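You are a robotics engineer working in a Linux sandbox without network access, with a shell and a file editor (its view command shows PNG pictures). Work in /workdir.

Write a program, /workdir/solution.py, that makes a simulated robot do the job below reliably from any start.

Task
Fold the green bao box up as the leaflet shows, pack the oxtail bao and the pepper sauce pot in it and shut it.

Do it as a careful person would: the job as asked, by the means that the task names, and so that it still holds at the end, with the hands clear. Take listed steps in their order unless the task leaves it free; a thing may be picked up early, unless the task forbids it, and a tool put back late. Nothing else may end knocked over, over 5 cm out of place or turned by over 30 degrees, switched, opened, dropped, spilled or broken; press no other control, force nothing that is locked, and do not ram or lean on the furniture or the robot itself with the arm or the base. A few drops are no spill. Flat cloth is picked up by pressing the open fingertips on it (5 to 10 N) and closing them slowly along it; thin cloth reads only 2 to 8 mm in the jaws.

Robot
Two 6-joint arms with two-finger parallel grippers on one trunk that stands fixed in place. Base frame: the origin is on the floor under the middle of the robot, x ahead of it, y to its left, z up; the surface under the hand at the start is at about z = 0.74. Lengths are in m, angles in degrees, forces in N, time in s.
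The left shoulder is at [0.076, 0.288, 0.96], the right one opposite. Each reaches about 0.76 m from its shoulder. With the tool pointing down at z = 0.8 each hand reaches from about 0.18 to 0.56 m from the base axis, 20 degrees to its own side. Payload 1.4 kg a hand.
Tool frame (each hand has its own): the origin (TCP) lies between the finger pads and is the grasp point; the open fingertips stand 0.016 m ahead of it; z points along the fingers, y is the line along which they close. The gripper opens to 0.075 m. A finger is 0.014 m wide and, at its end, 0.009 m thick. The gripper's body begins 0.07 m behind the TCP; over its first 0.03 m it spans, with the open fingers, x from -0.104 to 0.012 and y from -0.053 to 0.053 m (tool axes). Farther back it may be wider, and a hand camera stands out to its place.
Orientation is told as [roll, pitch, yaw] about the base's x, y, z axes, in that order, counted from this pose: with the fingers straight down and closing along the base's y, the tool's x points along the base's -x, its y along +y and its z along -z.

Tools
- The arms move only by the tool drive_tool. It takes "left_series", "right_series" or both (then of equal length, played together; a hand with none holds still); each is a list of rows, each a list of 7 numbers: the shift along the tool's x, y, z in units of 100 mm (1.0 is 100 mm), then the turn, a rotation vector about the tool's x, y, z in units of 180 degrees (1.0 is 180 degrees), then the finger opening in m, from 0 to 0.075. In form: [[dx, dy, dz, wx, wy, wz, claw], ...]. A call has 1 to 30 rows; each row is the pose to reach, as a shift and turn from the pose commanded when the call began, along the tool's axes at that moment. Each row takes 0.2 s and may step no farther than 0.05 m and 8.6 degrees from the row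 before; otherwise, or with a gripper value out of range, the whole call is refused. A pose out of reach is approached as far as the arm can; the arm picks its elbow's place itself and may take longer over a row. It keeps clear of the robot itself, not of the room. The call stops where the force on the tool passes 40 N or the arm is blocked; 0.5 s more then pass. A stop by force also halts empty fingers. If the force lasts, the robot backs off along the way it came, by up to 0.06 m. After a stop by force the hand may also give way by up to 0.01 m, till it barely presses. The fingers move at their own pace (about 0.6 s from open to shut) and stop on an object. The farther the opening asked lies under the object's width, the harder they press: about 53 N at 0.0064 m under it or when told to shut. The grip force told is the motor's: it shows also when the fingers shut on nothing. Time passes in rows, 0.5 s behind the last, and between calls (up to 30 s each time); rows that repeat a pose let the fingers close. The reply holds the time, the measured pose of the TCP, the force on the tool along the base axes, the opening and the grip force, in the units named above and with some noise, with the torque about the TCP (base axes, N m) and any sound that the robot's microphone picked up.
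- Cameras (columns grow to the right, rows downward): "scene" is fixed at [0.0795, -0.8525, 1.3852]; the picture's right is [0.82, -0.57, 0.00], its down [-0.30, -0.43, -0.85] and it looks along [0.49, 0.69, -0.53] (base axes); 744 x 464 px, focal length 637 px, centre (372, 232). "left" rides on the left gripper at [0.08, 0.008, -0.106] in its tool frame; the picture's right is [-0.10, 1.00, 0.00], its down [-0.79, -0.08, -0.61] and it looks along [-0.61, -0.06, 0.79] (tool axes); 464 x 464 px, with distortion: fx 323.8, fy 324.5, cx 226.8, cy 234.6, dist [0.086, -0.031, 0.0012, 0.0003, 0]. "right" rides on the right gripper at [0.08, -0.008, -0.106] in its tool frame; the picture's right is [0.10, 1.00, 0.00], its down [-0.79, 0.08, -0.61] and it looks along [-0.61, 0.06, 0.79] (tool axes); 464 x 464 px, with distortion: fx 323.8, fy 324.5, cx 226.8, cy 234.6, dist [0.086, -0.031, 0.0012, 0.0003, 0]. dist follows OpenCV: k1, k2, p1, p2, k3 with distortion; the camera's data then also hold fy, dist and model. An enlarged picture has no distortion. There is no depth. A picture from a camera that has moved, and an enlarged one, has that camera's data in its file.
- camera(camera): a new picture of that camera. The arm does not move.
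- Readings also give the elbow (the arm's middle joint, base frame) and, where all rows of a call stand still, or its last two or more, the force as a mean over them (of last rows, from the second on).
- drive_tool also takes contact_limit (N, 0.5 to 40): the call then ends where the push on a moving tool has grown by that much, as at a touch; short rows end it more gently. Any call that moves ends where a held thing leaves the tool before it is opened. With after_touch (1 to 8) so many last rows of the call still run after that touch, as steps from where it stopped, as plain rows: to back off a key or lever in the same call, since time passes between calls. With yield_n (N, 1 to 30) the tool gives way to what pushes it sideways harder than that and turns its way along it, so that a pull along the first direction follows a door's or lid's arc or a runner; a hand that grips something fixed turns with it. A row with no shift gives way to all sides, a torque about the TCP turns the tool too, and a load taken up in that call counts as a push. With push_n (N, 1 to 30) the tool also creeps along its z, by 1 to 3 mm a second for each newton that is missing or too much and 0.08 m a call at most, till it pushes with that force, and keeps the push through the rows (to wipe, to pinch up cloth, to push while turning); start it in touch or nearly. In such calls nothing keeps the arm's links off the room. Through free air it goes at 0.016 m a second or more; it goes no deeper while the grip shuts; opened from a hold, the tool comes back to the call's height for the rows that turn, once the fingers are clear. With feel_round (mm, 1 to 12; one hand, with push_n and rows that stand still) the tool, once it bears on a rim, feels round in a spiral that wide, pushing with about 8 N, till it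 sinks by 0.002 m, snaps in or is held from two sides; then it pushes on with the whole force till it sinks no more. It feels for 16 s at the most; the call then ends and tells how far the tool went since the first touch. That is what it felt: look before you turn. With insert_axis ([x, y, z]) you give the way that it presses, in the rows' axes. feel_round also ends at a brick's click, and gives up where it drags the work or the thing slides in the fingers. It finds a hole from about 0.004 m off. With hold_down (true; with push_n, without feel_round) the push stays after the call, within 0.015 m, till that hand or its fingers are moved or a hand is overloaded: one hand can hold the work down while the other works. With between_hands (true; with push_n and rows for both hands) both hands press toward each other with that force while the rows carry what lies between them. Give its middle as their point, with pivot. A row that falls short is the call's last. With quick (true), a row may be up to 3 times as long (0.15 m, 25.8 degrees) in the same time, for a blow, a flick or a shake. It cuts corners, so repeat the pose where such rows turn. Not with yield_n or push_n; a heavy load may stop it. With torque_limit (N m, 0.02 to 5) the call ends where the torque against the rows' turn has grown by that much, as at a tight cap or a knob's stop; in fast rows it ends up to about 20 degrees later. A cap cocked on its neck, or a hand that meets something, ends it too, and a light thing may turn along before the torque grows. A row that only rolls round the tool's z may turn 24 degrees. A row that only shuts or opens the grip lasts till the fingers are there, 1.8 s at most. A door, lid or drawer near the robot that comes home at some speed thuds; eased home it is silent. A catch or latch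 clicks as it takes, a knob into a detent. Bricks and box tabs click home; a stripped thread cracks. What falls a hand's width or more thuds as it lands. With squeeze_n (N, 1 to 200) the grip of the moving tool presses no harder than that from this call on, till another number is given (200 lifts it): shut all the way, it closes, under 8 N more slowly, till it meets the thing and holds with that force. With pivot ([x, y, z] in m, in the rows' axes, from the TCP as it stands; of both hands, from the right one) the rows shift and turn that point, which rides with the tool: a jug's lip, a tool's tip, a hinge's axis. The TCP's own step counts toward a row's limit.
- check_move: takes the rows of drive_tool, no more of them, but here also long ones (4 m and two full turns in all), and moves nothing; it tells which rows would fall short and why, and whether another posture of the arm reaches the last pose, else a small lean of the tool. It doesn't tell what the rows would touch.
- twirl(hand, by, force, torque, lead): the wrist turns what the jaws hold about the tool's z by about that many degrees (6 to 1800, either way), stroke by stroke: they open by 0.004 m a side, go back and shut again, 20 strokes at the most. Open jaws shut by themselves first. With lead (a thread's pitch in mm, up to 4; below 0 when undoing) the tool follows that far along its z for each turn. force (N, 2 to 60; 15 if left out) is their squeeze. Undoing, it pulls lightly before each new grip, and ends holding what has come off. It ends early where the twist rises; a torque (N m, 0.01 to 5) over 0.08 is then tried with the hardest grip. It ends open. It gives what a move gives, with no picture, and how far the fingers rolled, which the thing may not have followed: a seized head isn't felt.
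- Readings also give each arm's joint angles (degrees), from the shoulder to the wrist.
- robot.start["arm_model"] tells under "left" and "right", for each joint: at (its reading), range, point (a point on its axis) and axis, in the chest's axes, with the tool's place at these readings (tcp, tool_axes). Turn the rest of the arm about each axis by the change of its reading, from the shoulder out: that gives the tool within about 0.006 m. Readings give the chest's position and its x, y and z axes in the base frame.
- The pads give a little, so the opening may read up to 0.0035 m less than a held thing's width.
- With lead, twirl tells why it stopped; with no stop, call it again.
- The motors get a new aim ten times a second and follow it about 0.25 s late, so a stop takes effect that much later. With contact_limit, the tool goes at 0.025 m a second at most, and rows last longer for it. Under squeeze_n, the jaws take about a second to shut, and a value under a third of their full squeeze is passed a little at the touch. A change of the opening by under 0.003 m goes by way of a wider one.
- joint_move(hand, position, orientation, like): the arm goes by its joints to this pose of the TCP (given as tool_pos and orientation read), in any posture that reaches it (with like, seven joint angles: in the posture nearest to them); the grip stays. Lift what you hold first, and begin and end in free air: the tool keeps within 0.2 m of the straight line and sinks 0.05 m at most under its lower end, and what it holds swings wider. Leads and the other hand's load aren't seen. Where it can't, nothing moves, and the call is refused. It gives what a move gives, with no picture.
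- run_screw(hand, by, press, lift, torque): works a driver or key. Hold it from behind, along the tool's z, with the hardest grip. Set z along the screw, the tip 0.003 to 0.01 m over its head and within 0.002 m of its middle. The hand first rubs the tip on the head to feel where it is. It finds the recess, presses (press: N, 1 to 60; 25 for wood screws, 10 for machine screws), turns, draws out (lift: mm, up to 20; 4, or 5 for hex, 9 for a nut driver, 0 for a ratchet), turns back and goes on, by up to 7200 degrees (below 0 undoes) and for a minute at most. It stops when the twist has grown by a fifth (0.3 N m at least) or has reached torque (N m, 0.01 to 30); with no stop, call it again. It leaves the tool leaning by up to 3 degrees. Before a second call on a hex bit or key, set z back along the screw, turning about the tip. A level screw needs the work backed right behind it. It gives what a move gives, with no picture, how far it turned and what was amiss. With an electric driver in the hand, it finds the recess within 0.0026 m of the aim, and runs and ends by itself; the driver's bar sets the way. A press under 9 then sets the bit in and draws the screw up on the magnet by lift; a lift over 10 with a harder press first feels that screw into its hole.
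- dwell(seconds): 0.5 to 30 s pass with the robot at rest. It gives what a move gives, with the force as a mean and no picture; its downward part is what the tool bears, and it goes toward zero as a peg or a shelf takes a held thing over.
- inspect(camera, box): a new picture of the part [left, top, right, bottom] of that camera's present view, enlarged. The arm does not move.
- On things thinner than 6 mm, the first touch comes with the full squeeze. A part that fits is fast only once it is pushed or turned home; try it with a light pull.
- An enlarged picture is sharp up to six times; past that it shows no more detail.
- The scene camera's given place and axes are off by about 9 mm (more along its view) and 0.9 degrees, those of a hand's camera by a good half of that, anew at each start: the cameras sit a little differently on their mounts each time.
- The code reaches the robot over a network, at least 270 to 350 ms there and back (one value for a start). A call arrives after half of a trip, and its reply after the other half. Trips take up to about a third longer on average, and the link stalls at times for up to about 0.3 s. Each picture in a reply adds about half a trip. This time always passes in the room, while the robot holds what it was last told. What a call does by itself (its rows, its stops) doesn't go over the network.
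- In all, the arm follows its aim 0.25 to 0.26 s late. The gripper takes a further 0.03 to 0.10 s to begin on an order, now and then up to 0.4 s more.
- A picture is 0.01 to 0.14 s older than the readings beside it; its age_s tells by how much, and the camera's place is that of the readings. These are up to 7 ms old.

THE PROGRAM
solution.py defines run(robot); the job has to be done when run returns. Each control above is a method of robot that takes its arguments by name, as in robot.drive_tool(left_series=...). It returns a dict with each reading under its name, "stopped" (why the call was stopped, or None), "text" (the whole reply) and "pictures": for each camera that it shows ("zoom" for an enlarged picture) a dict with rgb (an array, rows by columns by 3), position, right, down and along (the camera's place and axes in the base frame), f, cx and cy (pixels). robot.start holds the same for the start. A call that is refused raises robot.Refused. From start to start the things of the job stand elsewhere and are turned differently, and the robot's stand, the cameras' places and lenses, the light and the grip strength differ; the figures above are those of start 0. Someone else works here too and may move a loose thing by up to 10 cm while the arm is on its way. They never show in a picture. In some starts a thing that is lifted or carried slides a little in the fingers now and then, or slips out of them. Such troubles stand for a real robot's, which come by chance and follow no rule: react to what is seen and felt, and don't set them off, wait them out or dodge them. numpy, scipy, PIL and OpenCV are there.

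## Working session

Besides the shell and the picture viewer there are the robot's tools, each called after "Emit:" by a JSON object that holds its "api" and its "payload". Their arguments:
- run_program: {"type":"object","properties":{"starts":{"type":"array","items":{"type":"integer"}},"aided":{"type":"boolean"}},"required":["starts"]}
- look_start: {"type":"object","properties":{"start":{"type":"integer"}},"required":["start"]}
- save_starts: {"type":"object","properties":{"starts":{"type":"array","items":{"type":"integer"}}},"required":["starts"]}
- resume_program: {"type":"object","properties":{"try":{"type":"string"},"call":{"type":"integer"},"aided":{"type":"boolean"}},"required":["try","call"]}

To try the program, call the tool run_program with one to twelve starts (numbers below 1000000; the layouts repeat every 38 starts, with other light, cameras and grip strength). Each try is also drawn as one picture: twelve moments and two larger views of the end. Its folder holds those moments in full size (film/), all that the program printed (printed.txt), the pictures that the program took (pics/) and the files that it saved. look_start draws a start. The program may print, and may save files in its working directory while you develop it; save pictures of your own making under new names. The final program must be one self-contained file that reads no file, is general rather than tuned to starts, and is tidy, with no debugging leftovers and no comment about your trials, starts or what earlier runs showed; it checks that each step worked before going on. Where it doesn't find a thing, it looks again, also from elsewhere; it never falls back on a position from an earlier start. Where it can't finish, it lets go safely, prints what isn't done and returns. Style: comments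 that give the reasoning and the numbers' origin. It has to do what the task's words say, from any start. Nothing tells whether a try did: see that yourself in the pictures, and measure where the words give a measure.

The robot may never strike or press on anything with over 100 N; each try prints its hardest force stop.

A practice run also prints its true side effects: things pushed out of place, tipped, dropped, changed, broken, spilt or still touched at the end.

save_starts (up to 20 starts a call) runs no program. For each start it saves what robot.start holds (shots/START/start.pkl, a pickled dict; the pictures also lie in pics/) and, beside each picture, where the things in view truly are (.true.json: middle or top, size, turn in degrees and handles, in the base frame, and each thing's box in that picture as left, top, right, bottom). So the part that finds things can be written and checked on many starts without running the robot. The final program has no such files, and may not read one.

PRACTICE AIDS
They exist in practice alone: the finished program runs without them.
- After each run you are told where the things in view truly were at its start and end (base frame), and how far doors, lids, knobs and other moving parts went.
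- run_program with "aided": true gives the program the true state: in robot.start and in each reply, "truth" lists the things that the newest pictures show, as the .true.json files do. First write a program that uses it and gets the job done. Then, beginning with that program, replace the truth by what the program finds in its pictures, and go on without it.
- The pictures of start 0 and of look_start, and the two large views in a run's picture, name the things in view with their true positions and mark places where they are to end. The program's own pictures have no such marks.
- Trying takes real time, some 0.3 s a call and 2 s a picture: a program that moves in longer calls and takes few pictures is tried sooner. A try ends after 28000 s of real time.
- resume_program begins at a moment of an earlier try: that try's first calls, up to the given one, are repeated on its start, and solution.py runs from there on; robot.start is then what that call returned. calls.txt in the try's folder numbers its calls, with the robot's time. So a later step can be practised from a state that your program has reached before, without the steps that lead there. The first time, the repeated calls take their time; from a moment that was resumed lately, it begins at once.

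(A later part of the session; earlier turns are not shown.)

```bash
cd /workdir && cat src/lid.py src/g4.py src/dev.py src/see0.py src/fold.py
```

```text
def pack(rig, arm, centre, yaw, spot, width):
    f = lambda p, yaw, z, grip=None: Aim(hand([p[0], p[1], TABLE + z], yaw, -28), grip)
    to, turned = apply(rig.box, [*spot, 0]), heading(rig.box) - arm.sign * 90
    rig.settle({arm: [f(centre, yaw, 0.13, OPEN), f(centre, yaw, 0.06)]}, squeeze_n=200)
    rig.move({arm: f(centre, yaw, 0.010)}, step=0.015, hold=1)
    rig.move({arm: f(centre, yaw, 0.010, 0.0)}, hold=6, squeeze_n=10); L('grip', arm.width, arm.force)
    side = apply(rig.box, [-0.01, arm.sign * 0.2, 0])
    rig.settle({arm: [f(centre, yaw, 0.10), f(side, turned, 0.11), f(to, turned, 0.10)]}, step=0.025); L('carried', arm.width)
    rig.move({arm: f(to, turned, 0.012)}, step=0.012, hold=1); st(rig, 'set down', arm)
    rig.move({arm: f(to, turned, 0.012, width + 0.010)}, hold=3, squeeze_n=200)
    rig.move({arm: [f(to, turned, 0.10), beside(rig, arm)]})


def on_tuck(rig, arm, lid, tuck, grip=None, d=0.030, y=0.060, slant=0):
    frame = panel_frames({"back": rig.folds["back"], "lid": lid, "tuck": tuck})["tuck"]
    z = -np.array([np.sin(np.radians(slant)), arm.sign * np.cos(np.radians(slant)), 0])
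    across = np.array([0, 0, -arm.sign])
    R = np.array([np.cross(across, z), across, z]).T
    return Aim(rig.box @ frame @ pose(R, (0.2324 + d, arm.sign * y, 0)), grip)


def pinch_tuck(rig, arm, tuck, slant=0):
    f = lambda *a, more=0: on_tuck(rig, arm, 0, tuck, *a, slant=slant + more)
    rig.settle({arm: [f(0.04, 0.06, 0.15, more=30), f(0.04, 0.05, 0.105, more=20)]}, squeeze_n=200)
    rig.move({arm: f(0.04)}, step=0.015, hold=1)
    rig.move({arm: f(0.0)}, hold=5, squeeze_n=35); st(rig, 'pinched', arm)


def leave_tuck(rig, arm, lid, tuck, slant=0):
    f = lambda *a, more=0: on_tuck(rig, arm, lid, tuck, *a, slant=slant + more)
    rig.move({arm: [f(0.045), f(0.045), f(0.045), f(0.045, 0.045, 0.105, more=15), f(0.045, 0.05, 0.15, more=25)]}, squeeze_n=200)


def on_lid_wing(rig, arm, a, **more):
    name = arm.side + " wing"
    folds = {"back": rig.folds["back"], name: a}
    r = np.interp(a, [40, 90], [0.044, 0.036])
    width = np.interp(a, [30, 75, 110, 145, 163, 172], [0.0, 0.058, 0.054, 0.029, 0.012, 0.005])
    return press(rig, arm, folds, name, (0.1229 + 0.056, arm.sign * (0.0825 + r)), (90, -72, 0), width=width, finger=-arm.sign,
                 push=0.5 * panel_frames(folds)[name][:3, 2])


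def fold_wing(rig, arm, top=170):
    s = arm.sign
    f = lambda a: on_lid_wing(rig, arm, a)
    rig.settle({arm: [moved(f(-22), rig.box, [-0.02, s * 0.07, 0.02]), moved(f(-22), rig.box, [0, s * 0.05, 0])]}, squeeze_n=200)
    rig.move({arm: f(-22)}); st(rig, 'behind', arm)
    for a, b in ((-22, 100), (100, top)):
        rig.move({arm: [f(x) for x in steps(a, b, 12)]}, hold=2); see(rig, True); st(rig, 'wing %d' % b, arm)
    rig.move({arm: [f(x) for x in steps(top, 70, 15)] + [moved(f(70), rig.box, [0, s * 0.05, 0.0])]}); st(rig, 'eased', arm)


def on_roof(rig, arm, back, lid, tuck, roll, spare=0.0, d=0.032):
    """One fingertip on the tuck, d from its crease, and the other behind the ridge on the lid."""
    frames = panel_frames({"back": back, "lid": lid, "tuck": tuck})
    R = grasp_axes(arm, 90, -36, roll)
    across = R[:, 1] * np.sign(R[0, 1])
    front = apply(frames["tuck"], [0.2324 + d, 0, -CARD / 2])
    inward = frames["lid"][:3, 2]
    reach = (apply(frames["lid"], [0.2, 0, -CARD / 2]) - front) @ inward / min(across @ inward, -0.05)
    width = np.clip(reach + spare, 0.02, OPEN)
    return Aim(rig.box @ pose(R, front + across * width / 2 - R @ [0.007, 0, TIP]), width)


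ROOF_KEYS = [(84, 0, 65, 3, 0.02), (84, 0, 100, 3, 0.015), (86, 20, 105, 0, 0.004), (88, 40, 112, -8, 0),
             (88, 55, 114, -18, 0), (88, 68, 110, -22, 0)]


def on_lid(rig, arm, lid, u=0.074, roll=0, width=0.07, N=0):
    return press(rig, arm, {"back": 88, "lid": lid}, "lid", (0.1229 + u, 0), (90, -36, roll), width=width,
                 finger=-arm.sign, push=-UP * N)


def shut_lid(rig, arm):
    f = lambda *k: on_roof(rig, arm, *k)
    first = f(*ROOF_KEYS[0])
    rig.settle({arm: [moved(first, rig.box, [-0.02, arm.sign * 0.16, 0.04]), moved(first, rig.box, [0, 0, 0.035])]}, squeeze_n=200)
    for k in ROOF_KEYS:
        B = rig.box; rig.move({arm: f(*k)}, step=0.01, hold=2); see(rig, True); rig.box = B; st(rig, 'roof %d %d' % k[1:3], arm)
        if k[1] >= 40 and rig.folds['lid'] < 27: zoom(rig, 'stuck', 0.08, 0.2); return
    zoom(rig, 'in', 0.06, 0.25)
    rig.move({arm: on_lid(rig, arm, 70)}, step=0.01, hold=2); see(rig, True); st(rig, 'open', arm)
    rig.move({arm: [on_lid(rig, arm, 85), on_lid(rig, arm, 92, N=4)]}, step=0.008, hold=2); see(rig, True); st(rig, 'down', arm)
    rig.move({arm: [on_lid(rig, arm, 88), moved(on_lid(rig, arm, 88), rig.box, [0, 0, 0.06]), beside(rig, arm)]}); see(rig, True); st(rig, 'off', arm)
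@guarded
def run(robot):
    rig, d = load(robot, '069_start0/packed'); Lh, Rh = rig.left, rig.right
    see(rig, True); st(rig, 'start'); HIDE.extend(['ear', 'outer', 'inner', 'top', 'front'])
    if min(rig.folds['left outer'], rig.folds['right outer']) < 85: return
    rig.folds.update(back=84, front=84)
    pinch_tuck(rig, Rh, 0, 3)
    rig.move({Rh: [on_tuck(rig, Rh, l, t, slant=3) for l, t in ((-2, 25), (-4, 50), (-6, 70), (-8, 90), (-12, 116), (-12, 116), (-6, 85), (-3, 56))]}, step=0.012, hold=1); st(rig, 'tuck', Rh)
    see(rig); fold_wing(rig, Lh)
    pinch_tuck(rig, Lh, 50, 15); leave_tuck(rig, Rh, 0, 50, 3); see(rig, True)
    fold_wing(rig, Rh); leave_tuck(rig, Lh, 0, 50, 15); rig.move({Lh: beside(rig, Lh), Rh: beside(rig, Rh)})
    see(rig, True); st(rig, 'ready'); save(rig, 'ready')
    shut_lid(rig, Rh); zoom(rig, 'end', 0.05, 0.25); L(rig.robot.spent)
import pickle, time, os
_LOG = open('log.txt', 'w')
def L(*a):
    print(*[np.round(x, 4).tolist() if isinstance(x, np.ndarray) else round(float(x), 4) if isinstance(x, (float, np.floating)) else x for x in a], file=_LOG, flush=True)
HIDE = []
def truth(r):
    return {t['name'].replace('green bao box', '').strip(): t for t in r.get('truth', [])}
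def angles(r):
    return ' '.join('%s=%.0f' % (''.join(w[0] for w in n.split()), t['now']) for n, t in sorted(truth(r).items()) if 'now' in t and abs(t['now']) > 1.5 and not any(h in n for h in HIDE))
def true_box(r):
    b = truth(r)['']
    return pose(rz(b['yaw'] + 90), b['centre'][:2] + [TABLE + CARD / 2])
_STD = set(['stopped', 'text', 'time', 'chest position', 'chest axes', 'truth', 'pictures'] + [s + k for s in ('left', 'right') for k in ('_tool_pos', '_orientation', '_force', '_mean force', '_wrist_torque', '_grip_width', '_finger_force', '_joint angles', '_elbow', " joints allow a turn about the tool's z of")])
class Spy:
    """counts calls, logs unusual reply keys"""
    def __init__(self, robot):
        self.r = robot; self.start = robot.start; self.Refused = robot.Refused; self.n = 0; self.spent = {}; self.last = robot.start; self.known = truth(robot.start)
    def __getattr__(self, name):
        def call(**kw):
            t0 = time.time(); r = getattr(self.r, name)(**kw); self.n += 1; self.spent[name] = self.spent.get(name, 0) + time.time() - t0; self.last = r; self.known.update(truth(r))
            extra = {k: v for k, v in r.items() if k not in _STD}
            if name in ('drive_tool', 'dwell', 'joint_move') and (extra or r['stopped']): L('   #%d' % self.n, name, r['stopped'], extra)
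            return r
        return call
def save(rig, name, **extra):
    extra['gauge'] = getattr(rig, 'gauge', np.eye(4))
    if hasattr(rig, 'scene'): extra['scene'] = (dict(f=rig.scene[0].f, centre=rig.scene[0].centre, dist=rig.scene[0].dist), rig.scene[1])
    pickle.dump(dict(arms={s: a.__dict__ for s, a in rig.arms.items()}, n=rig.robot.n, folds=getattr(rig, 'folds', {}), **extra), open(name + '.pkl', 'wb'))
    L('== saved', name, 'at call', rig.robot.n)
def load(robot, path):
    d = pickle.load(open('/workdir/runs/' + path + '.pkl', 'rb'))
    rig = Rig.__new__(Rig); rig.robot = Spy(robot); rig.robot.n = d['n']; rig.heard = ''
    rig.arms = {}
    for s in SIDES:
        a = Arm.__new__(Arm); a.sag = np.zeros(6); a.way = np.zeros(6); a.__dict__.update(d['arms'][s]); rig.arms[s] = a
        old = a.read; a.update(robot.start); g = gap(old, a.read); L('resume', s, 'off by', np.round(g, 4))
        if g[0] > 0.003: a.command = a.read @ inv(old) @ a.command
    rig.left, rig.right = rig.arms['left'], rig.arms['right']; rig.reply = robot.start
    rig.gauge = d.get('gauge', np.eye(4)); rig.folds = d.get('folds', {})
    if 'scene' in d:
        v = View.__new__(View); v.__dict__.update(d['scene'][0]); rig.scene = (v, d['scene'][1])
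    return rig, d
def snap(rig, name, point=None, size=0.2, cam='scene'):
    if point is None: im = rig.robot.camera(camera=cam)['pictures'][cam]['rgb']
    else:
        v = rig.scene if cam == 'scene' else None
        c = apply(inv(v[1]), point); uv = v[0].pixels(c); h = size / c[2] * v[0].f[0] / 2
        im = rig.robot.inspect(camera=cam, box=[float(max(uv[0] - h * 1.6, 0)), float(max(uv[1] - h, 0)), float(min(uv[0] + h * 1.6, 744)), float(min(uv[1] + h, 464))])['pictures']['zoom']['rgb']
    cv2.imwrite('s_%03d_%s.png' % (rig.robot.n, name), im[..., ::-1])
def status(rig, box, tag, arms=None):
    out = []
    for a in arms or rig.arms.values():
        out += [a.side[0], np.round(apply(inv(box) @ a.pose, [0, 0, TIP]) * 1000, 1), 'F', np.round(box[:3, :3].T @ a.force, 1), 'w', round(a.width * 1000, 1)]
    kdata(rig); t = truth(rig.robot.last); b = t.get('')
    L('#%d' % rig.robot.n, tag, *out, angles(rig.robot.last), (b['centre'], b['yaw'], b['tilt']) if b else '')
KD = []
def kdata(rig):
    for a in rig.arms.values():
        r = rig.reply; T, p, ax = a.forward(a.q)
        J = np.vstack([np.cross(ax, T[:3, 3] - p).T, ax.T])
        tau = J.T @ np.r_[a.force, r[a.side + '_wrist_torque']]
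        dq = a.inverse(a.command, a.q) - a.inverse(a.read, a.q)
        KD.append((a.side, dq, tau))
    pickle.dump(KD, open('kd.pkl', 'wb'))

_REF = {'': ('centre', (0, 0)), 'front wall': ('pivot', (-56, 0)), 'back wall': ('pivot', (56, 0)), 'left outer wall': ('pivot', (0, 90.7)), 'right outer wall': ('pivot', (0, -90.7))}
def true_box(r):
    t = truth(r); A = np.array([p for n, (k, p) in _REF.items() if n in t]) / 1000; B = np.array([t[n][k][:2] for n, (k, p) in _REF.items() if n in t])
    if len(A) < 3: return pose(rz(t['']['yaw'] + 90), t['']['centre'][:2] + [TABLE + CARD / 2])
    a, b = A - A.mean(0), B - B.mean(0); R = rz(np.degrees(np.arctan2((a[:, 0] * b[:, 1] - a[:, 1] * b[:, 0]).sum(), (a * b).sum())))
    return pose(R, np.r_[B.mean(0) - R[:2, :2] @ A.mean(0), TABLE + CARD / 2])
def st(rig, tag, *arms):
    r = rig.robot.last; b = tb(rig); box = rig.gauge @ b; out = []
    for a in arms: out += [a.side[0], np.round(apply(inv(box) @ a.pose, [0, 0, TIP]) * 1000).astype(int), 'F', np.round(box[:3, :3].T @ a.force).astype(int), 'w', round(a.width * 1000, 1), rig.reply[a.side + '_finger_force']]
    L('#%d' % rig.robot.n, tag, *out, angles(dict(truth=rig.robot.known.values())), 'box', np.round(b[:2, 3] * 1000).astype(int), round(np.degrees(np.arctan2(b[1, 0], b[0, 0])), 1), *(['TILT', rig.robot.known['']['tilt']] if rig.robot.known['']['tilt'] else []))
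def tb(rig): return true_box(rig.robot.last if '' in truth(rig.robot.last) else dict(truth=rig.robot.known.values()))
def tbox(rig): return rig.gauge @ tb(rig)
def zoom(rig, name, dz=0.05, size=0.3): snap(rig, name, tb(rig)[:3, 3] + [0.02, 0, dz], size)

def guarded(f):
    def run(robot):
        try: f(robot)
        except Failure as e: L('FAILURE', e)
    return run
_Q = [False]
def quiet(v): _Q[0] = v
_st = st
def st(rig, tag, *arms):
    if not _Q[0]: _st(rig, tag, *arms)
def tilt(rig, arm):
    R = inv(rig.box)[:3, :3] @ arm.pose[:3, :3] @ DOWN
    return np.round(Rotation.from_matrix(R).as_euler('ZYX', degrees=True), 1)
_ALIAS = {'front wall': 'front', 'back wall': 'back', 'lid': 'lid'}
def _name(n):
    n = _ALIAS.get(n, n)
    for a, b in ((' outer wall', ' outer'), (' inner wall', ' inner'), (' wall top', ' top'), (' lid wing', ' wing')): n = n.replace(a, b)
    return 'tuck' if 'tuck' in n else n
def see(rig, picture=False):
    if picture: rig.robot.camera(camera='scene')
    if not hasattr(rig, 'folds'): rig.folds = {}
    rig.folds.update({_name(n): t['now'] for n, t in rig.robot.known.items() if 'now' in t})
    rig.box = tbox(rig)
    return rig.folds
THICK = 0.009        # a fingertip's thickness
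HALF = 0.007         # and half its width
UP = np.array([0, 0, 1.0])


def grasp_axes(arm, yaw, pitch, roll, lean=0.0):
    """A hand's axes in the box's frame. The angles are the right hand's; the left one mirrors them."""
    return ry(-lean) @ rz(-arm.sign * yaw) @ ry(pitch) @ rx(-arm.sign * roll) @ DOWN


def touch(box, arm, point, toward, angles, push=(0, 0, 0), width=0.0, finger=0):
    """The aim that puts a fingertip's foremost corner, seen along `toward`, on a point of the box's frame."""
    R = grasp_axes(arm, *angles)
    middle = np.array([0, finger * (width + THICK) / 2, TIP])
    half = np.array([HALF, THICK / 2 if finger else THICK + width / 2, 0])
    at = middle + half * np.clip(R.T @ toward / 0.15, -1, 1)
    return Aim(box @ pose(R, point - R @ at), width, box[:3, :3] @ push, at)


def keyed(keys, x):
    keys = np.array(keys, float)
    return [np.interp(x, keys[:, 0], column) for column in keys[:, 1:].T]


def steps(a, b, size=9):
    return np.linspace(a, b, int(np.ceil(abs(b - a) / size)) + 1)


def beside(rig, arm):
    """A pose on the arm's own side from which all work on the box can be reached in a straight line."""
    return touch(rig.box, arm, [-0.01, arm.sign * 0.22, 0.13], -UP, (90, -30, 0))


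def hold(rig, arm, x, y, width=0.0, force=20, angles=(90, -38, 0), high=0.1):
    box = rig.box
    f = lambda z, N=0: touch(box, arm, [x, y, z], -UP, angles, -N * UP, width)
    rig.settle({arm: [f(high), f(0.012)]}, squeeze_n=200)
    rig.move({arm: [f(-0.003), f(0.001, force)]}, step=0.01, hold=1)
    return [f(0.001), f(0.012), f(high)]


def hook(rig, arm, hinge, out, length, top, angles, N):
    """Hook a flat flap's edge and carry it up. hinge: point on the crease; out: direction to the edge."""
    out, box = np.array(out, float), rig.box

    def f(a, r=length, z=0.0, push=0, down=0):
        along = out * np.cos(np.radians(a)) + UP * np.sin(np.radians(a))
        return touch(box, arm, hinge + along * r + UP * z, -out - UP, angles, -unit(along + out) * push - UP * down)

    for clear in length + np.array([0.003, 0.006, 0.002, 0.009]):
        rig.settle({arm: [f(0, clear, 0.04), f(0, clear, 0.007)]}, squeeze_n=200)
        rig.move({arm: [f(0, clear, -0.001), f(0, clear, -0.001, 0, 4)]}, step=0.005, hold=1)
        rig.move({arm: f(0, length, -0.001, N + 2, 4)}, step=0.008, hold=1)
        rig.move({arm: [f(a, push=N) for a in (6, 12)]}, hold=1); st(rig, 'caught', arm)
        if abs((apply(inv(box) @ arm.pose, f(0).at) - hinge) @ out - length) < 0.014:
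            break
        rig.move({arm: [pose(None, UP * 0.02) @ arm.pose]})
    rig.move({arm: [f(a, push=N) for a in steps(12, top)[1:]]}, hold=1); st(rig, 'carried', arm)
    rig.move({arm: [f(top, length + 0.015), f(top * 0.6, length + 0.025)]}, hold=1); st(rig, 'let go', arm)


def press(rig, arm, folds, name, point, angles, face=-1, **more):
    """The aim that puts the fingertips on a point of a panel, on its outer (-1) or inner (1) face."""
    frame = panel_frames(folds)[name]
    return touch(rig.box, arm, apply(frame, [*point, face * CARD / 2]), -face * frame[:3, 2], angles, **more)
```

```bash
cd /workdir && cat src/move.py src/walls.py src/ears.py src/sides.py
```

```text
def heading(T):
    return np.degrees(np.arctan2(T[1, 0], T[0, 0]))


def rest(rig, *arms):
    rig.move({arm: hand([0.3, arm.sign * 0.3, 0.93], 0, -10, -arm.sign * 15) for arm in arms}, step=0.045)


def drag(rig, goal, N=9):
    """Slide the blank to a goal under two fingers pressed on its side flaps."""
    box = rig.box
    spots = {arm: np.array([0.0, arm.sign * 0.19, 0]) for arm in rig.arms.values()}

    def f(arm, p, z, push=(0, 0, 0)):
        R = grasp_axes(arm, 0, -5, 0)
        return Aim(pose(R, p + UP * z - R @ [0, 0, TIP]), 0.0, push)

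    def tips():
        return {arm: apply(arm.pose, [0, 0, TIP]) * [1, 1, 0] + UP * box[2, 3] for arm in spots}

    rig.settle({a: [f(a, apply(box, spots[a]), z) for z in (0.1, 0.012)] for a in spots}, squeeze_n=200)
    rig.move({a: [f(a, apply(box, spots[a]), 0, -UP * n) for n in (0, N)] for a in spots}, step=0.008, hold=1)
    spots = {arm: apply(inv(box), p) for arm, p in tips().items()}
    for share in (0.5, 0.55, 0.65, 0.75):
        here = tips()
        way = {a: apply(goal, spots[a]) - here[a] for a in spots}
        L('way', *[np.round(w[:2] * 1000) for w in way.values()])
        if max(np.linalg.norm(w) for w in way.values()) < 0.006:
            break
        push = {a: N * (share * way[a] / max(np.linalg.norm(way[a]), 0.006) - UP) for a in spots}
        rig.move({a: [f(a, here[a], 0, push[a]), f(a, here[a] + way[a], 0, push[a])] for a in spots}, step=0.01, hold=1); st(rig, 'dragged')
    rig.move({a: [f(a, p, 0, -UP * 2), f(a, p, 0.012), f(a, p, 0.1)] for a, p in tips().items()}); st(rig, 'up')


def shift(rig, arm, centre, yaw, to, height):
    f = lambda p, z, grip=None: Aim(hand([p[0], p[1], TABLE + z], yaw, -10), grip)
    rig.settle({arm: [f(centre, 0.1, OPEN), f(centre, 0.06)]}, squeeze_n=200)
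    rig.move({arm: f(centre, height)}, step=0.015, hold=1)
    rig.move({arm: f(centre, height, 0.0)}, hold=6, squeeze_n=10); L('grip', arm.width, arm.force)
    rig.move({arm: [f(centre, 0.07), f(to, 0.07)]}, step=0.02); L('carried', arm.width)
    rig.move({arm: f(to, height)}, step=0.012, hold=1)
    rig.move({arm: f(to, height, OPEN)}, hold=3, squeeze_n=200)
    rig.move({arm: f(to, 0.1)})
BACK_KEYS = [(45, 0.085, 0, 0, 76), (65, 0.065, 10, 20, 62), (85, 0.058, 20, 15, 60),
             (100, 0.055, 25, 5, 60), (120, 0.052, 28, -5, 55), (145, 0.052, 25, -20, 45)]


def behind_back(rig, arm, a, y=0.066, push=0.0):
    r, *angles = keyed(BACK_KEYS, a)
    return press(rig, arm, {"back": a}, "back", (0.056 + r, arm.sign * y), angles, push=push * panel_frames({"back": a})["back"][:3, 2])


def on_wing(rig, arm, back, wing, twist, out=0.050, grip=None, lid=0):
    name = arm.side + " wing"
    frame = panel_frames({"back": back, "lid": lid, name: wing})[name]
    return Aim(rig.box @ frame @ pose(grasp_axes(arm, twist, 0, 90), (0.186, arm.sign * (0.0825 + out), 0)), grip)


def crack_wing(rig):
    Lh, Rh = rig.left, rig.right
    rig.move({Lh: touch(rig.box, Lh, [0.15, 0.17, 0.1], -UP, (0, -5, 0))})
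    up = hold(rig, Rh, 0.108, -0.02, 0.0, 20, (90, -33, 0)); st(rig, 'held', Rh)
    hook(rig, Lh, np.array([0.18, 0.0825, 0]), (0, 1, 0), 0.0583, 50, (0, -5, -5), 4)
    rig.move({Rh: up})


def raise_back(rig):
    Lh, Rh = rig.left, rig.right
    up = hold(rig, Rh, -0.04, -0.06, 0.0, 20, (90, -38, -20)); st(rig, 'held', Rh)
    w = rig.folds['left wing']
    rig.settle({Lh: [on_wing(rig, Lh, 0, 45, 0, 0.11, 0.02), on_wing(rig, Lh, 0, w + 4, 0, 0.09, 0.02)]}); st(rig, 'before', Lh)
    rig.move({Lh: on_wing(rig, Lh, 0, w + 7, 0, 0.048)}, step=0.012); st(rig, 'round', Lh)
    rig.move({Lh: on_wing(rig, Lh, 0, w + 7, 0, 0.048, 0.0)}, hold=5, squeeze_n=35); st(rig, 'pinched', Lh)
    for k in ((30, 30, 5), (60, 28, 22), (90, 25, 42), (115, 25, 50)):
        rig.move({Lh: on_wing(rig, Lh, *k, 0.048)}, step=0.015, hold=1); st(rig, 'back %d' % k[0], Lh)
    for k in ((90, 10, 48), (88, -15, 48), (86, -32, 48), (80, 0, 40), (60, 5, 28)):
        rig.move({Lh: on_wing(rig, Lh, *k, 0.048)}, step=0.015, hold=1); st(rig, 'wing %d' % k[1], Lh)
    rig.move({Lh: on_wing(rig, Lh, 60, 5, 28, grip=0.03)}, hold=2, squeeze_n=200); st(rig, 'open', Lh)
    rig.move({Lh: on_wing(rig, Lh, 60, 10, 28, 0.1)}); st(rig, 'off', Lh)
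    rig.move({Rh: up}); see(rig); save(rig, 'back1')


def overfold_back(rig):
    Lh, Rh = rig.left, rig.right
    a = rig.folds['back'] - 10
    rig.move({Lh: Aim(pose(None, (0.02, 0.04, 0)) @ behind_back(rig, Lh, a, 0.175).target, 0.0)})
    up = hold(rig, Rh, -0.0, -0.2, 0.075, 20, (90, -38, 0)); st(rig, 'held', Rh)
    rig.settle({Lh: behind_back(rig, Lh, a, 0.175)}); st(rig, 'entry', Lh)
    rig.move({Lh: behind_back(rig, Lh, a)}); st(rig, 'under', Lh)
    rig.move({Lh: [behind_back(rig, Lh, x, push=np.interp(x, [100, 152], [1, 7])) for x in steps(a, 152)]}, hold=1); st(rig, 'over', Lh)
    rig.robot.dwell(seconds=5)
    rig.move({Lh: [behind_back(rig, Lh, x) for x in steps(152, 68)]}); st(rig, 'eased', Lh)
    rig.move({Lh: behind_back(rig, Lh, 68, 0.19), Rh: up})
def fold_front(rig):
    Lh, Rh = rig.left, rig.right
    rig.move({Lh: beside(rig, Lh), Rh: beside(rig, Rh)})
    up = hold(rig, Lh, -0.010, 0.03, 0.045, 20, (90, -38, -4), high=0.13); st(rig, 'held', Lh)
    rig.move({Rh: touch(rig.box, Rh, [-0.125, -0.12, 0.08], -UP, (90, -25, 0))})
    hook(rig, Rh, np.array([-0.056, -0.04, 0]), (-1, 0, 0), 0.0663, 70, (90, -22, 6), 6)
    rig.move({Rh: touch(rig.box, Rh, [-0.125, -0.06, 0.02], -UP, (90, -20, -10))})
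    rig.move({Lh: up}); a = see(rig, True)['front'] - 12
    up = hold(rig, Lh, 0.0, 0.2, 0.075, 20, high=0.13); st(rig, 'held', Lh)

    def f(a, push=0):
        normal = panel_frames({"front": a})["front"][:3, 2]
        angles = keyed([(15, 90, -15, -15), (60, 90, -15, -12), (150, 90, -15, -8)], a)
        return press(rig, Rh, {"front": a}, "front", (-0.056 - 0.050, -0.04), angles, push=push * normal)
    rig.move({Rh: [f(x, np.interp(x, [100, 150], [1, 6])) for x in steps(a, 150)]}, hold=1); st(rig, 'over', Rh)
    rig.robot.dwell(seconds=5)
    rig.move({Rh: [f(x) for x in steps(150, 68)] + [touch(rig.box, Rh, [-0.1, -0.06, 0.12], -UP, (90, -15, 0))]}); st(rig, 'eased', Rh)
    rig.move({Lh: up + [beside(rig, Lh)], Rh: beside(rig, Rh)})


def grip_front(rig, arm, force=18):
    frame = rig.box @ panel_frames(rig.folds)["front"]
    spot = apply(inv(rig.box) @ frame, [-0.056 - 0.055, arm.sign * 0.063, 0])
    R = ry(rig.folds["front"] - 90) @ grasp_axes(arm, 90, -37, 0)

    def f(lift, grip, N=0):
        return Aim(rig.box @ pose(R, spot - lift * R[:, 2]), grip, -N * UP, (0, 0, 0))
    rig.settle({arm: [f(0.09, 0.035), f(0.045, 0.035)]}, squeeze_n=200)
    rig.move({arm: f(0, 0.035)}, step=0.015)
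    rig.move({arm: f(0, 0.0)}, hold=3)
    rig.move({arm: f(0, 0.0, force)}, step=0.012); st(rig, 'gripped', arm)
    return [f(0, 0.0), f(0, 0.035), f(0, 0.035), f(0, 0.035), f(0.09, 0.035)]


def ear_aim(rig, arm, wall, a, z, r, angles, push=0.0, **more):
    """The aim that holds an ear at this angle with the corner of a fingertip."""
    name = "%s %s ear" % (arm.side, wall)
    far = 1 if wall == "back" else -1
    folds = {wall: rig.folds[wall], name: a}
    normal = panel_frames(folds)[name][:3, 2]
    return press(rig, arm, folds, name, (far * (0.056 + z), arm.sign * (0.0886 + r)), angles, push=push * normal, **more)


def moved(aim, box, shift, grip=None):
    return Aim(pose(None, box[:3, :3] @ shift) @ aim.target, aim.grip if grip is None else grip)


def start_back_ear(rig, arm, a, **more):
    return ear_aim(rig, arm, "back", a, 0.032, 0.040, keyed([(0, 0, 0, 64), (90, 10, -4, 70)], a), **more)


def finish_back_ear(rig, arm, a, **more):
    angles = keyed([(45, 90, -38, -18, 14), (110, 90, -36, -14, 10), (160, 90, -28, -20, 10)], a)
    return ear_aim(rig, arm, "back", a, np.interp(a, [60, 130], [0.034, 0.028]), 0.036, angles, **more)


def on_front_ear(rig, arm, a, **more):
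    r = np.interp(a, [40, 90], [0.040, 0.033])
    width = np.interp(a, [30, 75, 110, 145, 163], [0.0, 0.055, 0.050, 0.027, 0.012])
    return ear_aim(rig, arm, "front", a, 0.032, r, (90, -48, 0), width=width, finger=arm.sign, **more)


def fold_back_ear(rig, arm):
    s = arm.sign
    f = lambda a, **k: start_back_ear(rig, arm, a, **k)
    rig.settle({arm: [moved(f(-20), rig.box, [0, s * 0.07, 0.03]), moved(f(-20), rig.box, [0, s * 0.035, 0])]})
    rig.move({arm: f(-20)}); st(rig, 'behind', arm)
    rig.move({arm: [f(x, push=0.5) for x in steps(-20, 92, 12)]}, hold=1); st(rig, 'started', arm)
    rig.move({arm: [f(70), moved(f(45), rig.box, [0, s * 0.02, 0]), moved(f(45), rig.box, [-0.01, s * 0.07, 0.03])]})
    f = lambda a, **k: finish_back_ear(rig, arm, a, **k)
    rig.settle({arm: [moved(f(25), rig.box, [-0.02, s * 0.06, 0.03]), moved(f(25), rig.box, [0, s * 0.02, 0])]}); st(rig, 'again', arm)
    for a, b in ((25, 110), (110, 160)):
        rig.move({arm: [f(x, push=0.5) for x in steps(a, b, 12)]}, hold=1); st(rig, 'ear %d' % b, arm)
    rig.move({arm: [f(x) for x in steps(160, 70, 15)] + [moved(f(70), rig.box, [-0.01, s * 0.05, 0.02])]}); st(rig, 'eased', arm)


def fold_front_ear(rig, arm):
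    s = arm.sign
    f = lambda a, **k: on_front_ear(rig, arm, a, **k)
    rig.settle({arm: [moved(f(-18), rig.box, [0.02, s * 0.06, 0.05]), moved(f(-18), rig.box, [0, s * 0.04, 0])]})
    rig.move({arm: f(-18)}); st(rig, 'behind', arm)
    for a, b in ((-18, 110), (110, 163)):
        rig.move({arm: [f(x, push=0.5) for x in steps(a, b, 12)]}, hold=2); st(rig, 'ear %d' % b, arm)
    rig.move({arm: [f(x) for x in steps(163, 80, 15)] + [moved(f(80), rig.box, [0, s * 0.05, 0.04])]}); st(rig, 'eased', arm)


ROLL_PATH = [(0.245, 0.010, 0, -5, 20), (0.205, 0.011, 0, -5, 22), (0.178, 0.017, 0, -10, 30), (0.169, 0.036, 0, -20, 30),
             (0.151, 0.061, 0, -35, 25), (0.127, 0.078, 0.02, -40, 25), (0.098, 0.086, 0.04, -40, 25),
             (0.071, 0.084, 0.042, -40, 22), (0.046, 0.076, 0.044, -40, 15), (0.042, 0.055, 0.044, -40, 8), (0.046, 0.032, 0.040, -40, 3)]


def roll_aim(rig, arm, y, z, width, pitch, roll):
    s = arm.sign
    return touch(rig.box, arm, [0.008, s * y, z], [0, -s, 0], (0, pitch, roll), width=width, finger=-s)


def roll_side(rig, arm):
    s = arm.sign
    hook(rig, arm, np.array([0.0, s * 0.160, 0]), (0, s, 0), 0.0674, 75, (0, -5, -6), 4)
    aims = [roll_aim(rig, arm, *k) for k in ROLL_PATH]
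    rig.settle({arm: aims[0]})
    rig.move({arm: aims[1:]}, step=0.012, hold=1); st(rig, 'rolled', arm)


def astride(rig, arm, w, z=0.032, roll=0, down=0, y=0.092, pitch=-40, x=0.008):
    R = grasp_axes(arm, 0, pitch, roll)
    return Aim(rig.box @ pose(R, np.array([x, arm.sign * (y - max(w, 0.007) / 2), z]) - R[:, 2] * TIP), w, -UP * down, (0.012, 0, -0.07))


def nudge_back(rig, arm):
    f = lambda a, y=0.088, p=0: press(rig, arm, {"back": a}, "lid", (0.156, arm.sign * y), (-6, 0, 68), push=(-p, 0, 0))
    rig.settle({arm: [f(80, 0.19), f(50, 0.17)]})
    rig.move({arm: [f(50)] + [f(a, p=0.5) for a in steps(50, 93)]}, hold=1); st(rig, 'nudged', arm)
    rig.move({arm: [f(72), f(72, 0.18), beside(rig, arm)]}); st(rig, 'off', arm)
def astride(rig, arm, w, z=0.032, down=0, y=0.092, pitch=-40, x=0.008, at=(0.0, 0, -0.078)):
    R = grasp_axes(arm, 0, pitch, 0)
    return Aim(rig.box @ pose(R, np.array([x, arm.sign * (y - max(w, 0.007) / 2), z]) - R[:, 2] * TIP), w, -UP * down, at)


def over_ears(rig, arm, x, z, w, N=0):
    R = grasp_axes(arm, 0, -37, 0)
    return Aim(rig.box @ pose(R, np.array([x, arm.sign * 0.0886, z]) - R[:, 2] * TIP), w, -UP * N, (0.007, 0, TIP))


def stand_on_ears(rig, arm, force=15, there=False):
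    f = lambda *a: over_ears(rig, arm, *a)
    if not there:
        rig.settle({arm: [f(-0.03, 0.12, 0.06), f(-0.005, 0.08, 0.06)]}, squeeze_n=200)
    rig.move({arm: [f(0.012, 0.025, 0.03 if there else 0.06), f(0.012, 0.015, 0.014)]}, step=0.015, hold=2, squeeze_n=200); st(rig, 'astride', arm)
    rig.move({arm: [f(0.012, 0.003, 0.014), f(0.012, 0.005, 0.014, force)]}, step=0.01, hold=1); st(rig, 'down', arm)


def leave_wall(rig, arm):
    f = lambda *a: over_ears(rig, arm, *a)
    rig.move({arm: [f(0.012, 0.012, 0.012), f(0.012, 0.025, 0.05), f(0.012, 0.025, 0.05), f(-0.005, 0.08, 0.05), f(-0.03, 0.12, 0.05), beside(rig, arm)]}, squeeze_n=200)


def nudge_front(rig, arm):
    f = lambda a, y=0.06: press(rig, arm, {"front": a}, "front", (-0.056 - 0.052, arm.sign * y), (90, -20, -12))
    rig.settle({arm: [moved(f(55), rig.box, [0, 0, 0.07]), f(55)]})
    rig.move({arm: [f(a) for a in steps(55, 97)]}, hold=1); st(rig, 'front nudged', arm)
    rig.move({arm: [f(65), moved(f(65), rig.box, [0, 0, 0.07]), beside(rig, arm)]})


def lock_ears(rig, arm, other, force=15):
    n = lambda a, y=0.088, p=0: press(rig, other, {"back": a}, "lid", (0.156, other.sign * y), (-6, 0, 68), push=(-p, 0, 0))
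    rig.settle({other: [n(80, 0.19), n(50, 0.17)]})
    rig.move({other: [n(50)] + [n(a, p=1) for a in steps(50, 89)]}, hold=1); st(rig, "nudged", other)
    rig.move({arm: over_ears(rig, arm, 0.012, 0.005, 0.0, force)}, hold=3); st(rig, 'shut', arm)
    rig.move({other: [n(72), n(72, 0.18), beside(rig, other)]}); st(rig, 'off', other)


def raise_side(rig, arm):
    s = arm.sign
    hook(rig, arm, np.array([0.0, s * 0.160, 0]), (0, s, 0), 0.0674, 75, (0, -5, -6), 4)
    aims = [roll_aim(rig, arm, *k) for k in ROLL_PATH]
    rig.settle({arm: aims[0]})
    rig.move({arm: aims[1:7] + [roll_aim(rig, arm, 0.088, 0.075, 0.04, -40, 25)]}, step=0.012, hold=3); st(rig, 'raised', arm)
    rig.move({arm: [aims[5], roll_aim(rig, arm, 0.19, 0.07, 0.02, -35, 25), roll_aim(rig, arm, 0.24, 0.09, 0.0, -20, 25)]}); st(rig, 'left', arm)


def roll_side(rig, arm):
    aims = [roll_aim(rig, arm, *k) for k in ROLL_PATH]
    rig.settle({arm: [roll_aim(rig, arm, 0.23, 0.05, 0.0, -20, 25), roll_aim(rig, arm, 0.18, 0.04, 0.0, -20, 30)]})
    rig.move({arm: aims[4:]}, step=0.012, hold=1); see(rig); st(rig, 'rolled', arm)
    g = lambda *a, **k: astride(rig, arm, *a, **k)
    P = dict(pitch=-48, x=0.035)
    rig.move({arm: g(0.040, 0.025, y=0.100)}, step=0.01)
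    rig.move({arm: g(0.024, 0.025)}, hold=2)
    rig.move({arm: g(0.024, 0.016, y=0.1005, **P)}, step=0.01, hold=1); st(rig, 'low', arm)
    rig.move({arm: g(0.0, 0.016, **P)}, hold=9, squeeze_n=6); st(rig, 'shut', arm)
    rig.move({arm: [g(0.0, 0.012, N, **P) for N in (12, 20, 20, 26)]}, step=0.008, hold=2); st(rig, 'down', arm)
    rig.move({arm: [g(0.0, 0.014, 3, **P), g(0.03, 0.022, y=0.1035, **P)]}, step=0.01, hold=2, squeeze_n=200); see(rig); st(rig, 'open', arm)
```

```bash
cd /workdir && cat src/vision0.py src/f1.py src/g5.py build.py show.sh dry.py dry1.py; cat runs/071_start0/log.txt; ls runs/071_start0
```

```text
from scipy.optimize import least_squares
FLAT = panel_frames({})
_out = first_hit(FLAT, np.array([0, 0, 1.0]), RIM_POINT + RIM_NORMAL * 0.004)[1] < 0
P0 = RIM_POINT[_out] + [0, 0, CARD / 2]; N0 = RIM_NORMAL[_out]; T0 = np.cross([0, 0, 1], N0)
def fit_flat(v, C, reaches=(45, 25, 12, 6, 3, 3)):
    C0 = C.copy(); x = np.zeros(6)
    dark = ((v.light < 90) & (v.green < 0.12 * v.light + 4)).astype(np.uint8)
    dark = cv2.morphologyEx(dark, cv2.MORPH_OPEN, np.ones((3, 3)))
    v.blocked = cv2.dilate(dark, np.ones((7, 7))).astype(np.float32)
    cam = lambda x: C0 @ pose(rot(x[3:]), x[:3])
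    for reach in reaches:
        W = inv(cam(x)); uv = v.pixels(apply(W, P0)); t = v.pixels(apply(W, P0 + T0 * 1e-3)) - uv; o = v.pixels(apply(W, P0 + N0 * 1e-3)) - uv
        n = np.c_[t[:, 1], -t[:, 0]]; n /= np.linalg.norm(n, axis=1)[:, None] + 1e-9; n *= np.sign((n * o).sum(1))[:, None]
        s = np.arange(-reach - 2, reach + 2.01, 0.5)
        line = uv[:, None] + n[:, None] * s[None, :, None]
        g = v.sample(v.green, line); b = v.sample(v.blocked, line, 1.0)
        d = g[:, :-4] - g[:, 4:]; d[np.isnan(d) | (b[:, 2:-2] > 0)] = 0; s = s[2:-2]
        k = np.argmax(d * (1 - 0.4 * (s / reach) ** 2), 1); k = np.clip(k, 2, len(s) - 3); i = np.arange(len(k))
        w = np.maximum(d[i[:, None], k[:, None] + np.arange(-2, 3)] - 0.6 * d[i, k][:, None], 0) + 1e-9
        off = (w * s[k[:, None] + np.arange(-2, 3)]).sum(1) / w.sum(1)
        ok = d[i, k] > 8
        tgt = (uv * n).sum(1) + off
        f = lambda x: np.r_[((v.pixels(apply(inv(cam(x)), P0[ok])) * n[ok]).sum(1) - tgt[ok]), x[:3] / 0.01 * reach * 0.2, x[3:] / 0.06 * reach * 0.2]
        r = least_squares(f, x, loss='cauchy', f_scale=max(0.5, reach / 6), x_scale=[.01] * 3 + [.05] * 3); x = r.x
    return cam(x), int((np.abs(r.fun[:-6]) < 1).sum())
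def run(robot):
    rig = Rig(Spy(robot)); Lh, Rh = rig.left, rig.right; rig.gauge = np.eye(4)
    v = View(robot.start['pictures']['scene']); rig.scene = (v, v.told); t0 = truth(robot.start)
    box = survey(rig, true_box(robot.start))
    rest(rig, Lh, Rh)
    rig.robot.camera(camera='scene'); rig.gauge = box @ inv(true_box(rig.robot.last)); t0.update(truth(rig.robot.last))
    b, p = t0['oxtail bao'], t0['pepper sauce pot']
    shift(rig, Lh, apply(rig.gauge, b['centre']), (b['yaw'] + 90) % 180 - 90, (0.42, 0.50), 0.008)
    shift(rig, Rh, apply(rig.gauge, p['centre']), 0, (0.36, -0.43), 0.008)
    rest(rig, Lh, Rh)
    goal = pose(rz(20), (0.375, 0, box[2, 3]))
    for _ in range(3):
        d, a = gap(tbox(rig), goal)
        if d < 0.01 and a < 3: break
        drag(rig, Rh, tbox(rig), goal)
    box = survey(rig, tbox(rig))
    rest(rig, Lh, Rh)
    rig.robot.camera(camera='scene'); rig.gauge = box @ inv(true_box(rig.robot.last)); L(rig.gauge)
    st(rig, 'ready', Lh, Rh)
    save(rig, 'cal')
@guarded
def run(robot):
    rig, d = load(robot, '051_start0/ears'); Lh, Rh = rig.left, rig.right
    see(rig, True); quiet(True); HIDE.extend(['wing'])
    P = d['up'][0]['target']; Q = pose(None, (0.03, 0, 0)) @ P
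    rig.move({Rh: [Aim(P, 0.0, -UP * 1), Aim(Q, 0.0, (2, 0, -1)), Aim(Q, 0.0)]}, step=0.01, hold=1); see(rig); st(rig, 'moved', Rh)
    Q2 = about(apply(rig.box, [-0.056, 0, 0]), np.radians([0, 9, 0])) @ Q
    rig.move({Rh: Aim(Q2, 0.0, -UP * 8, (0, 0, 0))}, hold=2); see(rig); st(rig, 'erect', Rh); rig.move({Rh: Aim(Q2, 0.0)}); Q = Q2
    rig.move({Rh: [Aim(Q, 0.035)] * 3 + [Aim(pose(None, -Q[:3, 2] * 0.09) @ Q), beside(rig, Rh)]})
    see(rig, True); stand_on_ears(rig, Rh); see(rig, True)
    raise_side(rig, Lh); lock_ears(rig, Rh, Lh); see(rig, True); roll_side(rig, Lh); 
    stand_on_ears(rig, Lh, there=True); leave_wall(rig, Rh); see(rig, True); st(rig, 'one side'); save(rig, 'one'); 
    raise_side(rig, Rh); lock_ears(rig, Lh, Rh); see(rig, True); roll_side(rig, Rh)
    leave_wall(rig, Rh); leave_wall(rig, Lh); see(rig, True); quiet(False); save(rig, 'both')
    see(rig, True); st(rig, 'start'); HIDE.extend(['ear', 'outer', 'inner', 'top'])
    if min(rig.folds['left outer'], rig.folds['right outer']) < 85: return
    rig.folds.update(back=84, front=84)
    pack(rig, Lh, apply(rig.gauge, [0.418, 0.5, 0.76]), 50, (0.010, 0.026), 0.053)
    pack(rig, Rh, apply(rig.gauge, [0.362, -0.425, 0.76]), 45, (0.0, -0.043), 0.050)
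    see(rig, True); zoom(rig, 'packed', 0.06, 0.3); save(rig, 'packed')
    pinch_tuck(rig, Rh, 0, 3)
    for l, t in ((-4, 50), (-8, 90), (-12, 116), (0, 50)):
        rig.move({Rh: on_tuck(rig, Rh, l, t, slant=3)}, step=0.012, hold=3); B = rig.box; F = dict(rig.folds); see(rig, True); st(rig, 'tuck %d' % t, Rh); rig.box = B; rig.folds = F
    see(rig); fold_wing(rig, Lh)
    pinch_tuck(rig, Lh, 50, 15); leave_tuck(rig, Rh, 0, 50, 3); see(rig, True)
    fold_wing(rig, Rh); leave_tuck(rig, Lh, 0, 50, 15); rig.move({Lh: beside(rig, Lh), Rh: beside(rig, Rh)})
    see(rig, True); st(rig, 'ready'); zoom(rig, 'ready', 0.08, 0.35); save(rig, 'ready')
    shut_lid(rig, Rh); zoom(rig, 'end', 0.05, 0.25); L(rig.robot.spent)
import sys
src=''.join(open(f'/workdir/src/{n}.py').read()+'\n\n' for n in sys.argv[1:])
open('/workdir/solution.py','w').write(src.rstrip()+'\n')
compile(src,'solution.py','exec')
#!/bin/bash
# show.sh cols height : log of the last run, and its snapshots tiled into v/a.png
cd /workdir; R=$(ls -d runs/*|tail -1); echo $R; cut -c1-230 $R/log.txt $R/printed.txt
rm -f v/a.png; if ls $R/s_* >/dev/null 2>&1; then python3 tile.py ${1:-3} ${2:-330} $R/s_*; fi
"""A stand-in robot that follows its commands exactly and reports joint margins and the trunk."""
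import sys, pickle, numpy as np
from scipy.spatial.transform import Rotation
class Dry:
    class Refused(Exception): pass
    def __init__(self, G, start, warn=4):
        self.G = G; self.start = start; self.n = 0; self.time = 0.0; self.warn = warn; self.hook = None
        self.arms = {s: G['Arm'](start, s) for s in ('left', 'right')}
        self.T = {s: a.read for s, a in self.arms.items()}; self.q = {s: a.inverse(a.read, a.q) for s, a in self.arms.items()}; self.w = {s: 0.075 for s in self.arms}
    def reply(self):
        r = {'stopped': None, 'time': self.time, 'text': ''}
        for s in self.arms:
            R = self.T[s][:3, :3] @ self.G['DOWN']; q = np.zeros(7); q[self.arms[s].used] = np.degrees(self.q[s])
            r.update({s + '_tool_pos': self.T[s][:3, 3].tolist(), s + '_orientation': Rotation.from_matrix(R).as_euler('xyz', degrees=True).tolist(), s + '_joint angles': q.tolist(), s + '_grip_width': self.w[s], s + '_force': [0, 0, 0], s + '_finger_force': 0, s + '_wrist_torque': [0, 0, 0]})
        return r
    def where(self):
        f = sys._getframe(); out = []
        while f:
            if f.f_code.co_filename != __file__ and f.f_code.co_name not in ('play', 'move', 'settle', 'call', '<module>', 'run'): out.append('%s:%d' % (f.f_code.co_name, f.f_lineno))
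            f = f.f_back
        return ' < '.join(out[:3])
    def drive_tool(self, **kw):
        G = self.G; self.n += 1; rows = 0; T0 = dict(self.T); low = {}
        rows = max(len(kw.get(s + '_series', [])) for s in self.arms)
        for k in range(rows):
            for s, a in self.arms.items():
                if s + '_series' not in kw: continue
                row = np.array(kw[s + '_series'][k]); T = T0[s] @ G['pose'](G['rot'](row[3:6] * np.pi), row[:3] / 10)
                d, t = G['gap'](T, self.T[s]); assert d <= 0.0501 and t <= 8.61, (d, t)
                q = a.inverse(T, self.q[s]); m = np.degrees(np.minimum(q - a.limits[:, 0], a.limits[:, 1] - q)); ok = G['gap'](a.forward(q)[0], T)[0] < 1e-3
                low[s] = min(low.get(s, (999,)), (m.min() if ok else -99, m.argmin() + 1, k))
                self.T[s], self.q[s], self.w[s] = T, q, row[6]
            if self.hook: self.hook(self)
        for s, (m, j, k) in low.items():
            if m < self.warn: print('#%d %s margin %.0f joint %d row %d/%d  %s' % (self.n, s, m, j, k + 1, rows, self.where()))
        self.time += rows * 0.2 + 0.9
        return self.reply()
    def dwell(self, seconds): self.n += 1; self.time += seconds + 0.4; return self.reply()
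from clear import *
from dry import Dry
G=load_src('base','model','vision0','arm','calib','fold','move','walls','ears','sides','lid')
for n in ('st','L','zoom','save','see'): G[n]=lambda *a,**k: None
globals().update(G)
def fresh(x,y,h):
    rig=Rig(Dry(G,START)); rig.box=boxat(x,y,h); rig.folds={'back':84,'front':84}
    rig.move({a:beside(rig,a) for a in rig.arms.values()}); return rig,rig.left,rig.right
for p in ((0.41,0,0),(0.44,0.03,0)):
    print(p); rig,Lh,Rh=fresh(*p)
    pinch_tuck(rig, Rh, 0, 3)
    for l, t in ((-4, 50), (-8, 90), (-12, 116), (0, 50)): rig.move({Rh: on_tuck(rig, Rh, l, t, slant=3)})
    fold_wing(rig, Lh)
    pinch_tuck(rig, Lh, 50, 15); leave_tuck(rig, Rh, 0, 50, 3)
    fold_wing(rig, Rh); leave_tuck(rig, Lh, 0, 50, 15); rig.move({Lh: beside(rig, Lh), Rh: beside(rig, Rh)})
    shut_lid(rig,Rh); print(rig.robot.time)
resume left off by [0.0002, 0.3162]
resume right off by [0.001, 0.5558]
#316 start lbe=90 lfe=90 liw=94 low=90 lwt=86 rbe=90 rfe=90 riw=93 row=90 rwt=86 box [414, -1] -0.6
#319 pinched r [78, -45, 203] F [1, -1, 0] w 1.1 32.0 bw=84 box [413, -1] -1.2
#320 tuck r [41, -47, 197] F [0, 0, 0] w 1.1 32.1 bw=84 l=6 tf=48 box [434, 1] -1.6
#322 behind l [92, 123, 120] F [4, 2, -1] w 0.0 40.9 bw=84 l=5 tf=48 box [434, 1] -1.6
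#324 wing 100 l [75, 84, 119] F [3, 2, -1] w 54.6 0.1 bw=84 llw=88 tf=52 box [423, -1] -1.2
#326 wing 170 l [60, 52, 121] F [-1, 2, 0] w 6.5 0.4 bw=84 llw=172 l=4 tf=49 box [430, -2] -0.8
#327 eased l [64, 151, 119] F [-5, -2, 1] w 51.5 0.0 bw=84 llw=96 l=4 tf=49 box [431, -2] -1.3
#330 pinched l [52, 43, 191] F [-1, 0, 0] w 1.1 52.9 bw=84 llw=96 l=3 tf=48 box [430, -1] -1.8
#334 behind r [90, -123, 121] F [-4, 1, -1] w 0.0 39.2 bw=84 llw=96 l=2 tf=47 box [430, -1] -1.9
#336 wing 100 r [65, -84, 118] F [0, -1, 0] w 54.7 0.0 bw=84 llw=96 rlw=92 tf=49 box [426, -1] -1.2
#338 wing 170 r [60, -54, 122] F [-2, -3, 0] w 7.1 0.9 bw=84 llw=96 l=4 rlw=172 tf=45 box [433, 0] -2.0
#339 eased r [64, -152, 119] F [-5, 3, 1] w 52.1 0.1 bw=84 llw=96 l=4 rlw=96 tf=46 box [434, 1] -1.6
#342 ready bw=84 llw=96 rlw=96 tf=46 box [434, 1] -1.6
== saved ready at call 342
#345 roof 0 65 r [65, 2, 194] F [-3, -2, 0] w 49.8 0.1 bw=84 llw=96 rlw=96 tf=77 box [435, 1] -0.5
#347 roof 0 100 r [62, 2, 179] F [4, 1, 3] w 48.1 0.4 bw=84 llw=96 rlw=96 tf=98 box [435, 1] -0.5
#349 roof 20 105 r [27, 4, 165] F [3, 0, 2] w 36.9 1.8 bw=85 llw=96 l=15 rlw=96 tf=105 box [434, 1] -0.7
#351 roof 40 112 r [-5, 8, 138] F [2, 1, 2] w 36.6 1.9 bw=85 llw=96 l=40 rlw=96 tf=106 box [434, 2] -0.8
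#353 roof 55 114 r [-23, 7, 114] F [1, 1, 1] w 37.6 0.8 bw=85 llw=96 l=61 rlw=96 tf=100 box [441, 1] -3.1
#355 roof 68 110 r [-35, 4, 97] F [0, 0, 2] w 47.9 0.1 bw=85 llw=96 l=72 rlw=96 tf=81 box [449, 2] -5.1
#358 open r [-22, 6, 101] F [-4, -1, 0] w 70.0 0.5 bw=85 llw=96 l=66 rlw=96 tf=77 box [488, 0] -0.6
#360 down r [-22, 6, 77] F [-1, -1, 6] w 70.0 1.6 bw=85 llw=96 l=88 rlw=96 tf=44 box [536, 3] 0.0
#362 off r [-32, -192, 123] F [0, 0, 0] w 0.0 40.8 bw=85 llw=96 l=52 rlw=96 tf=61 box [554, -21] -1.2
{'camera': 22.02373242378235, 'drive_tool': 116.77592086791992, 'inspect': 3.006664991378784}
calls.txt
film
film.png
log.txt
pics
printed.txt
ready.pkl
s_356_in.png
s_363_end.png
solution.py
```

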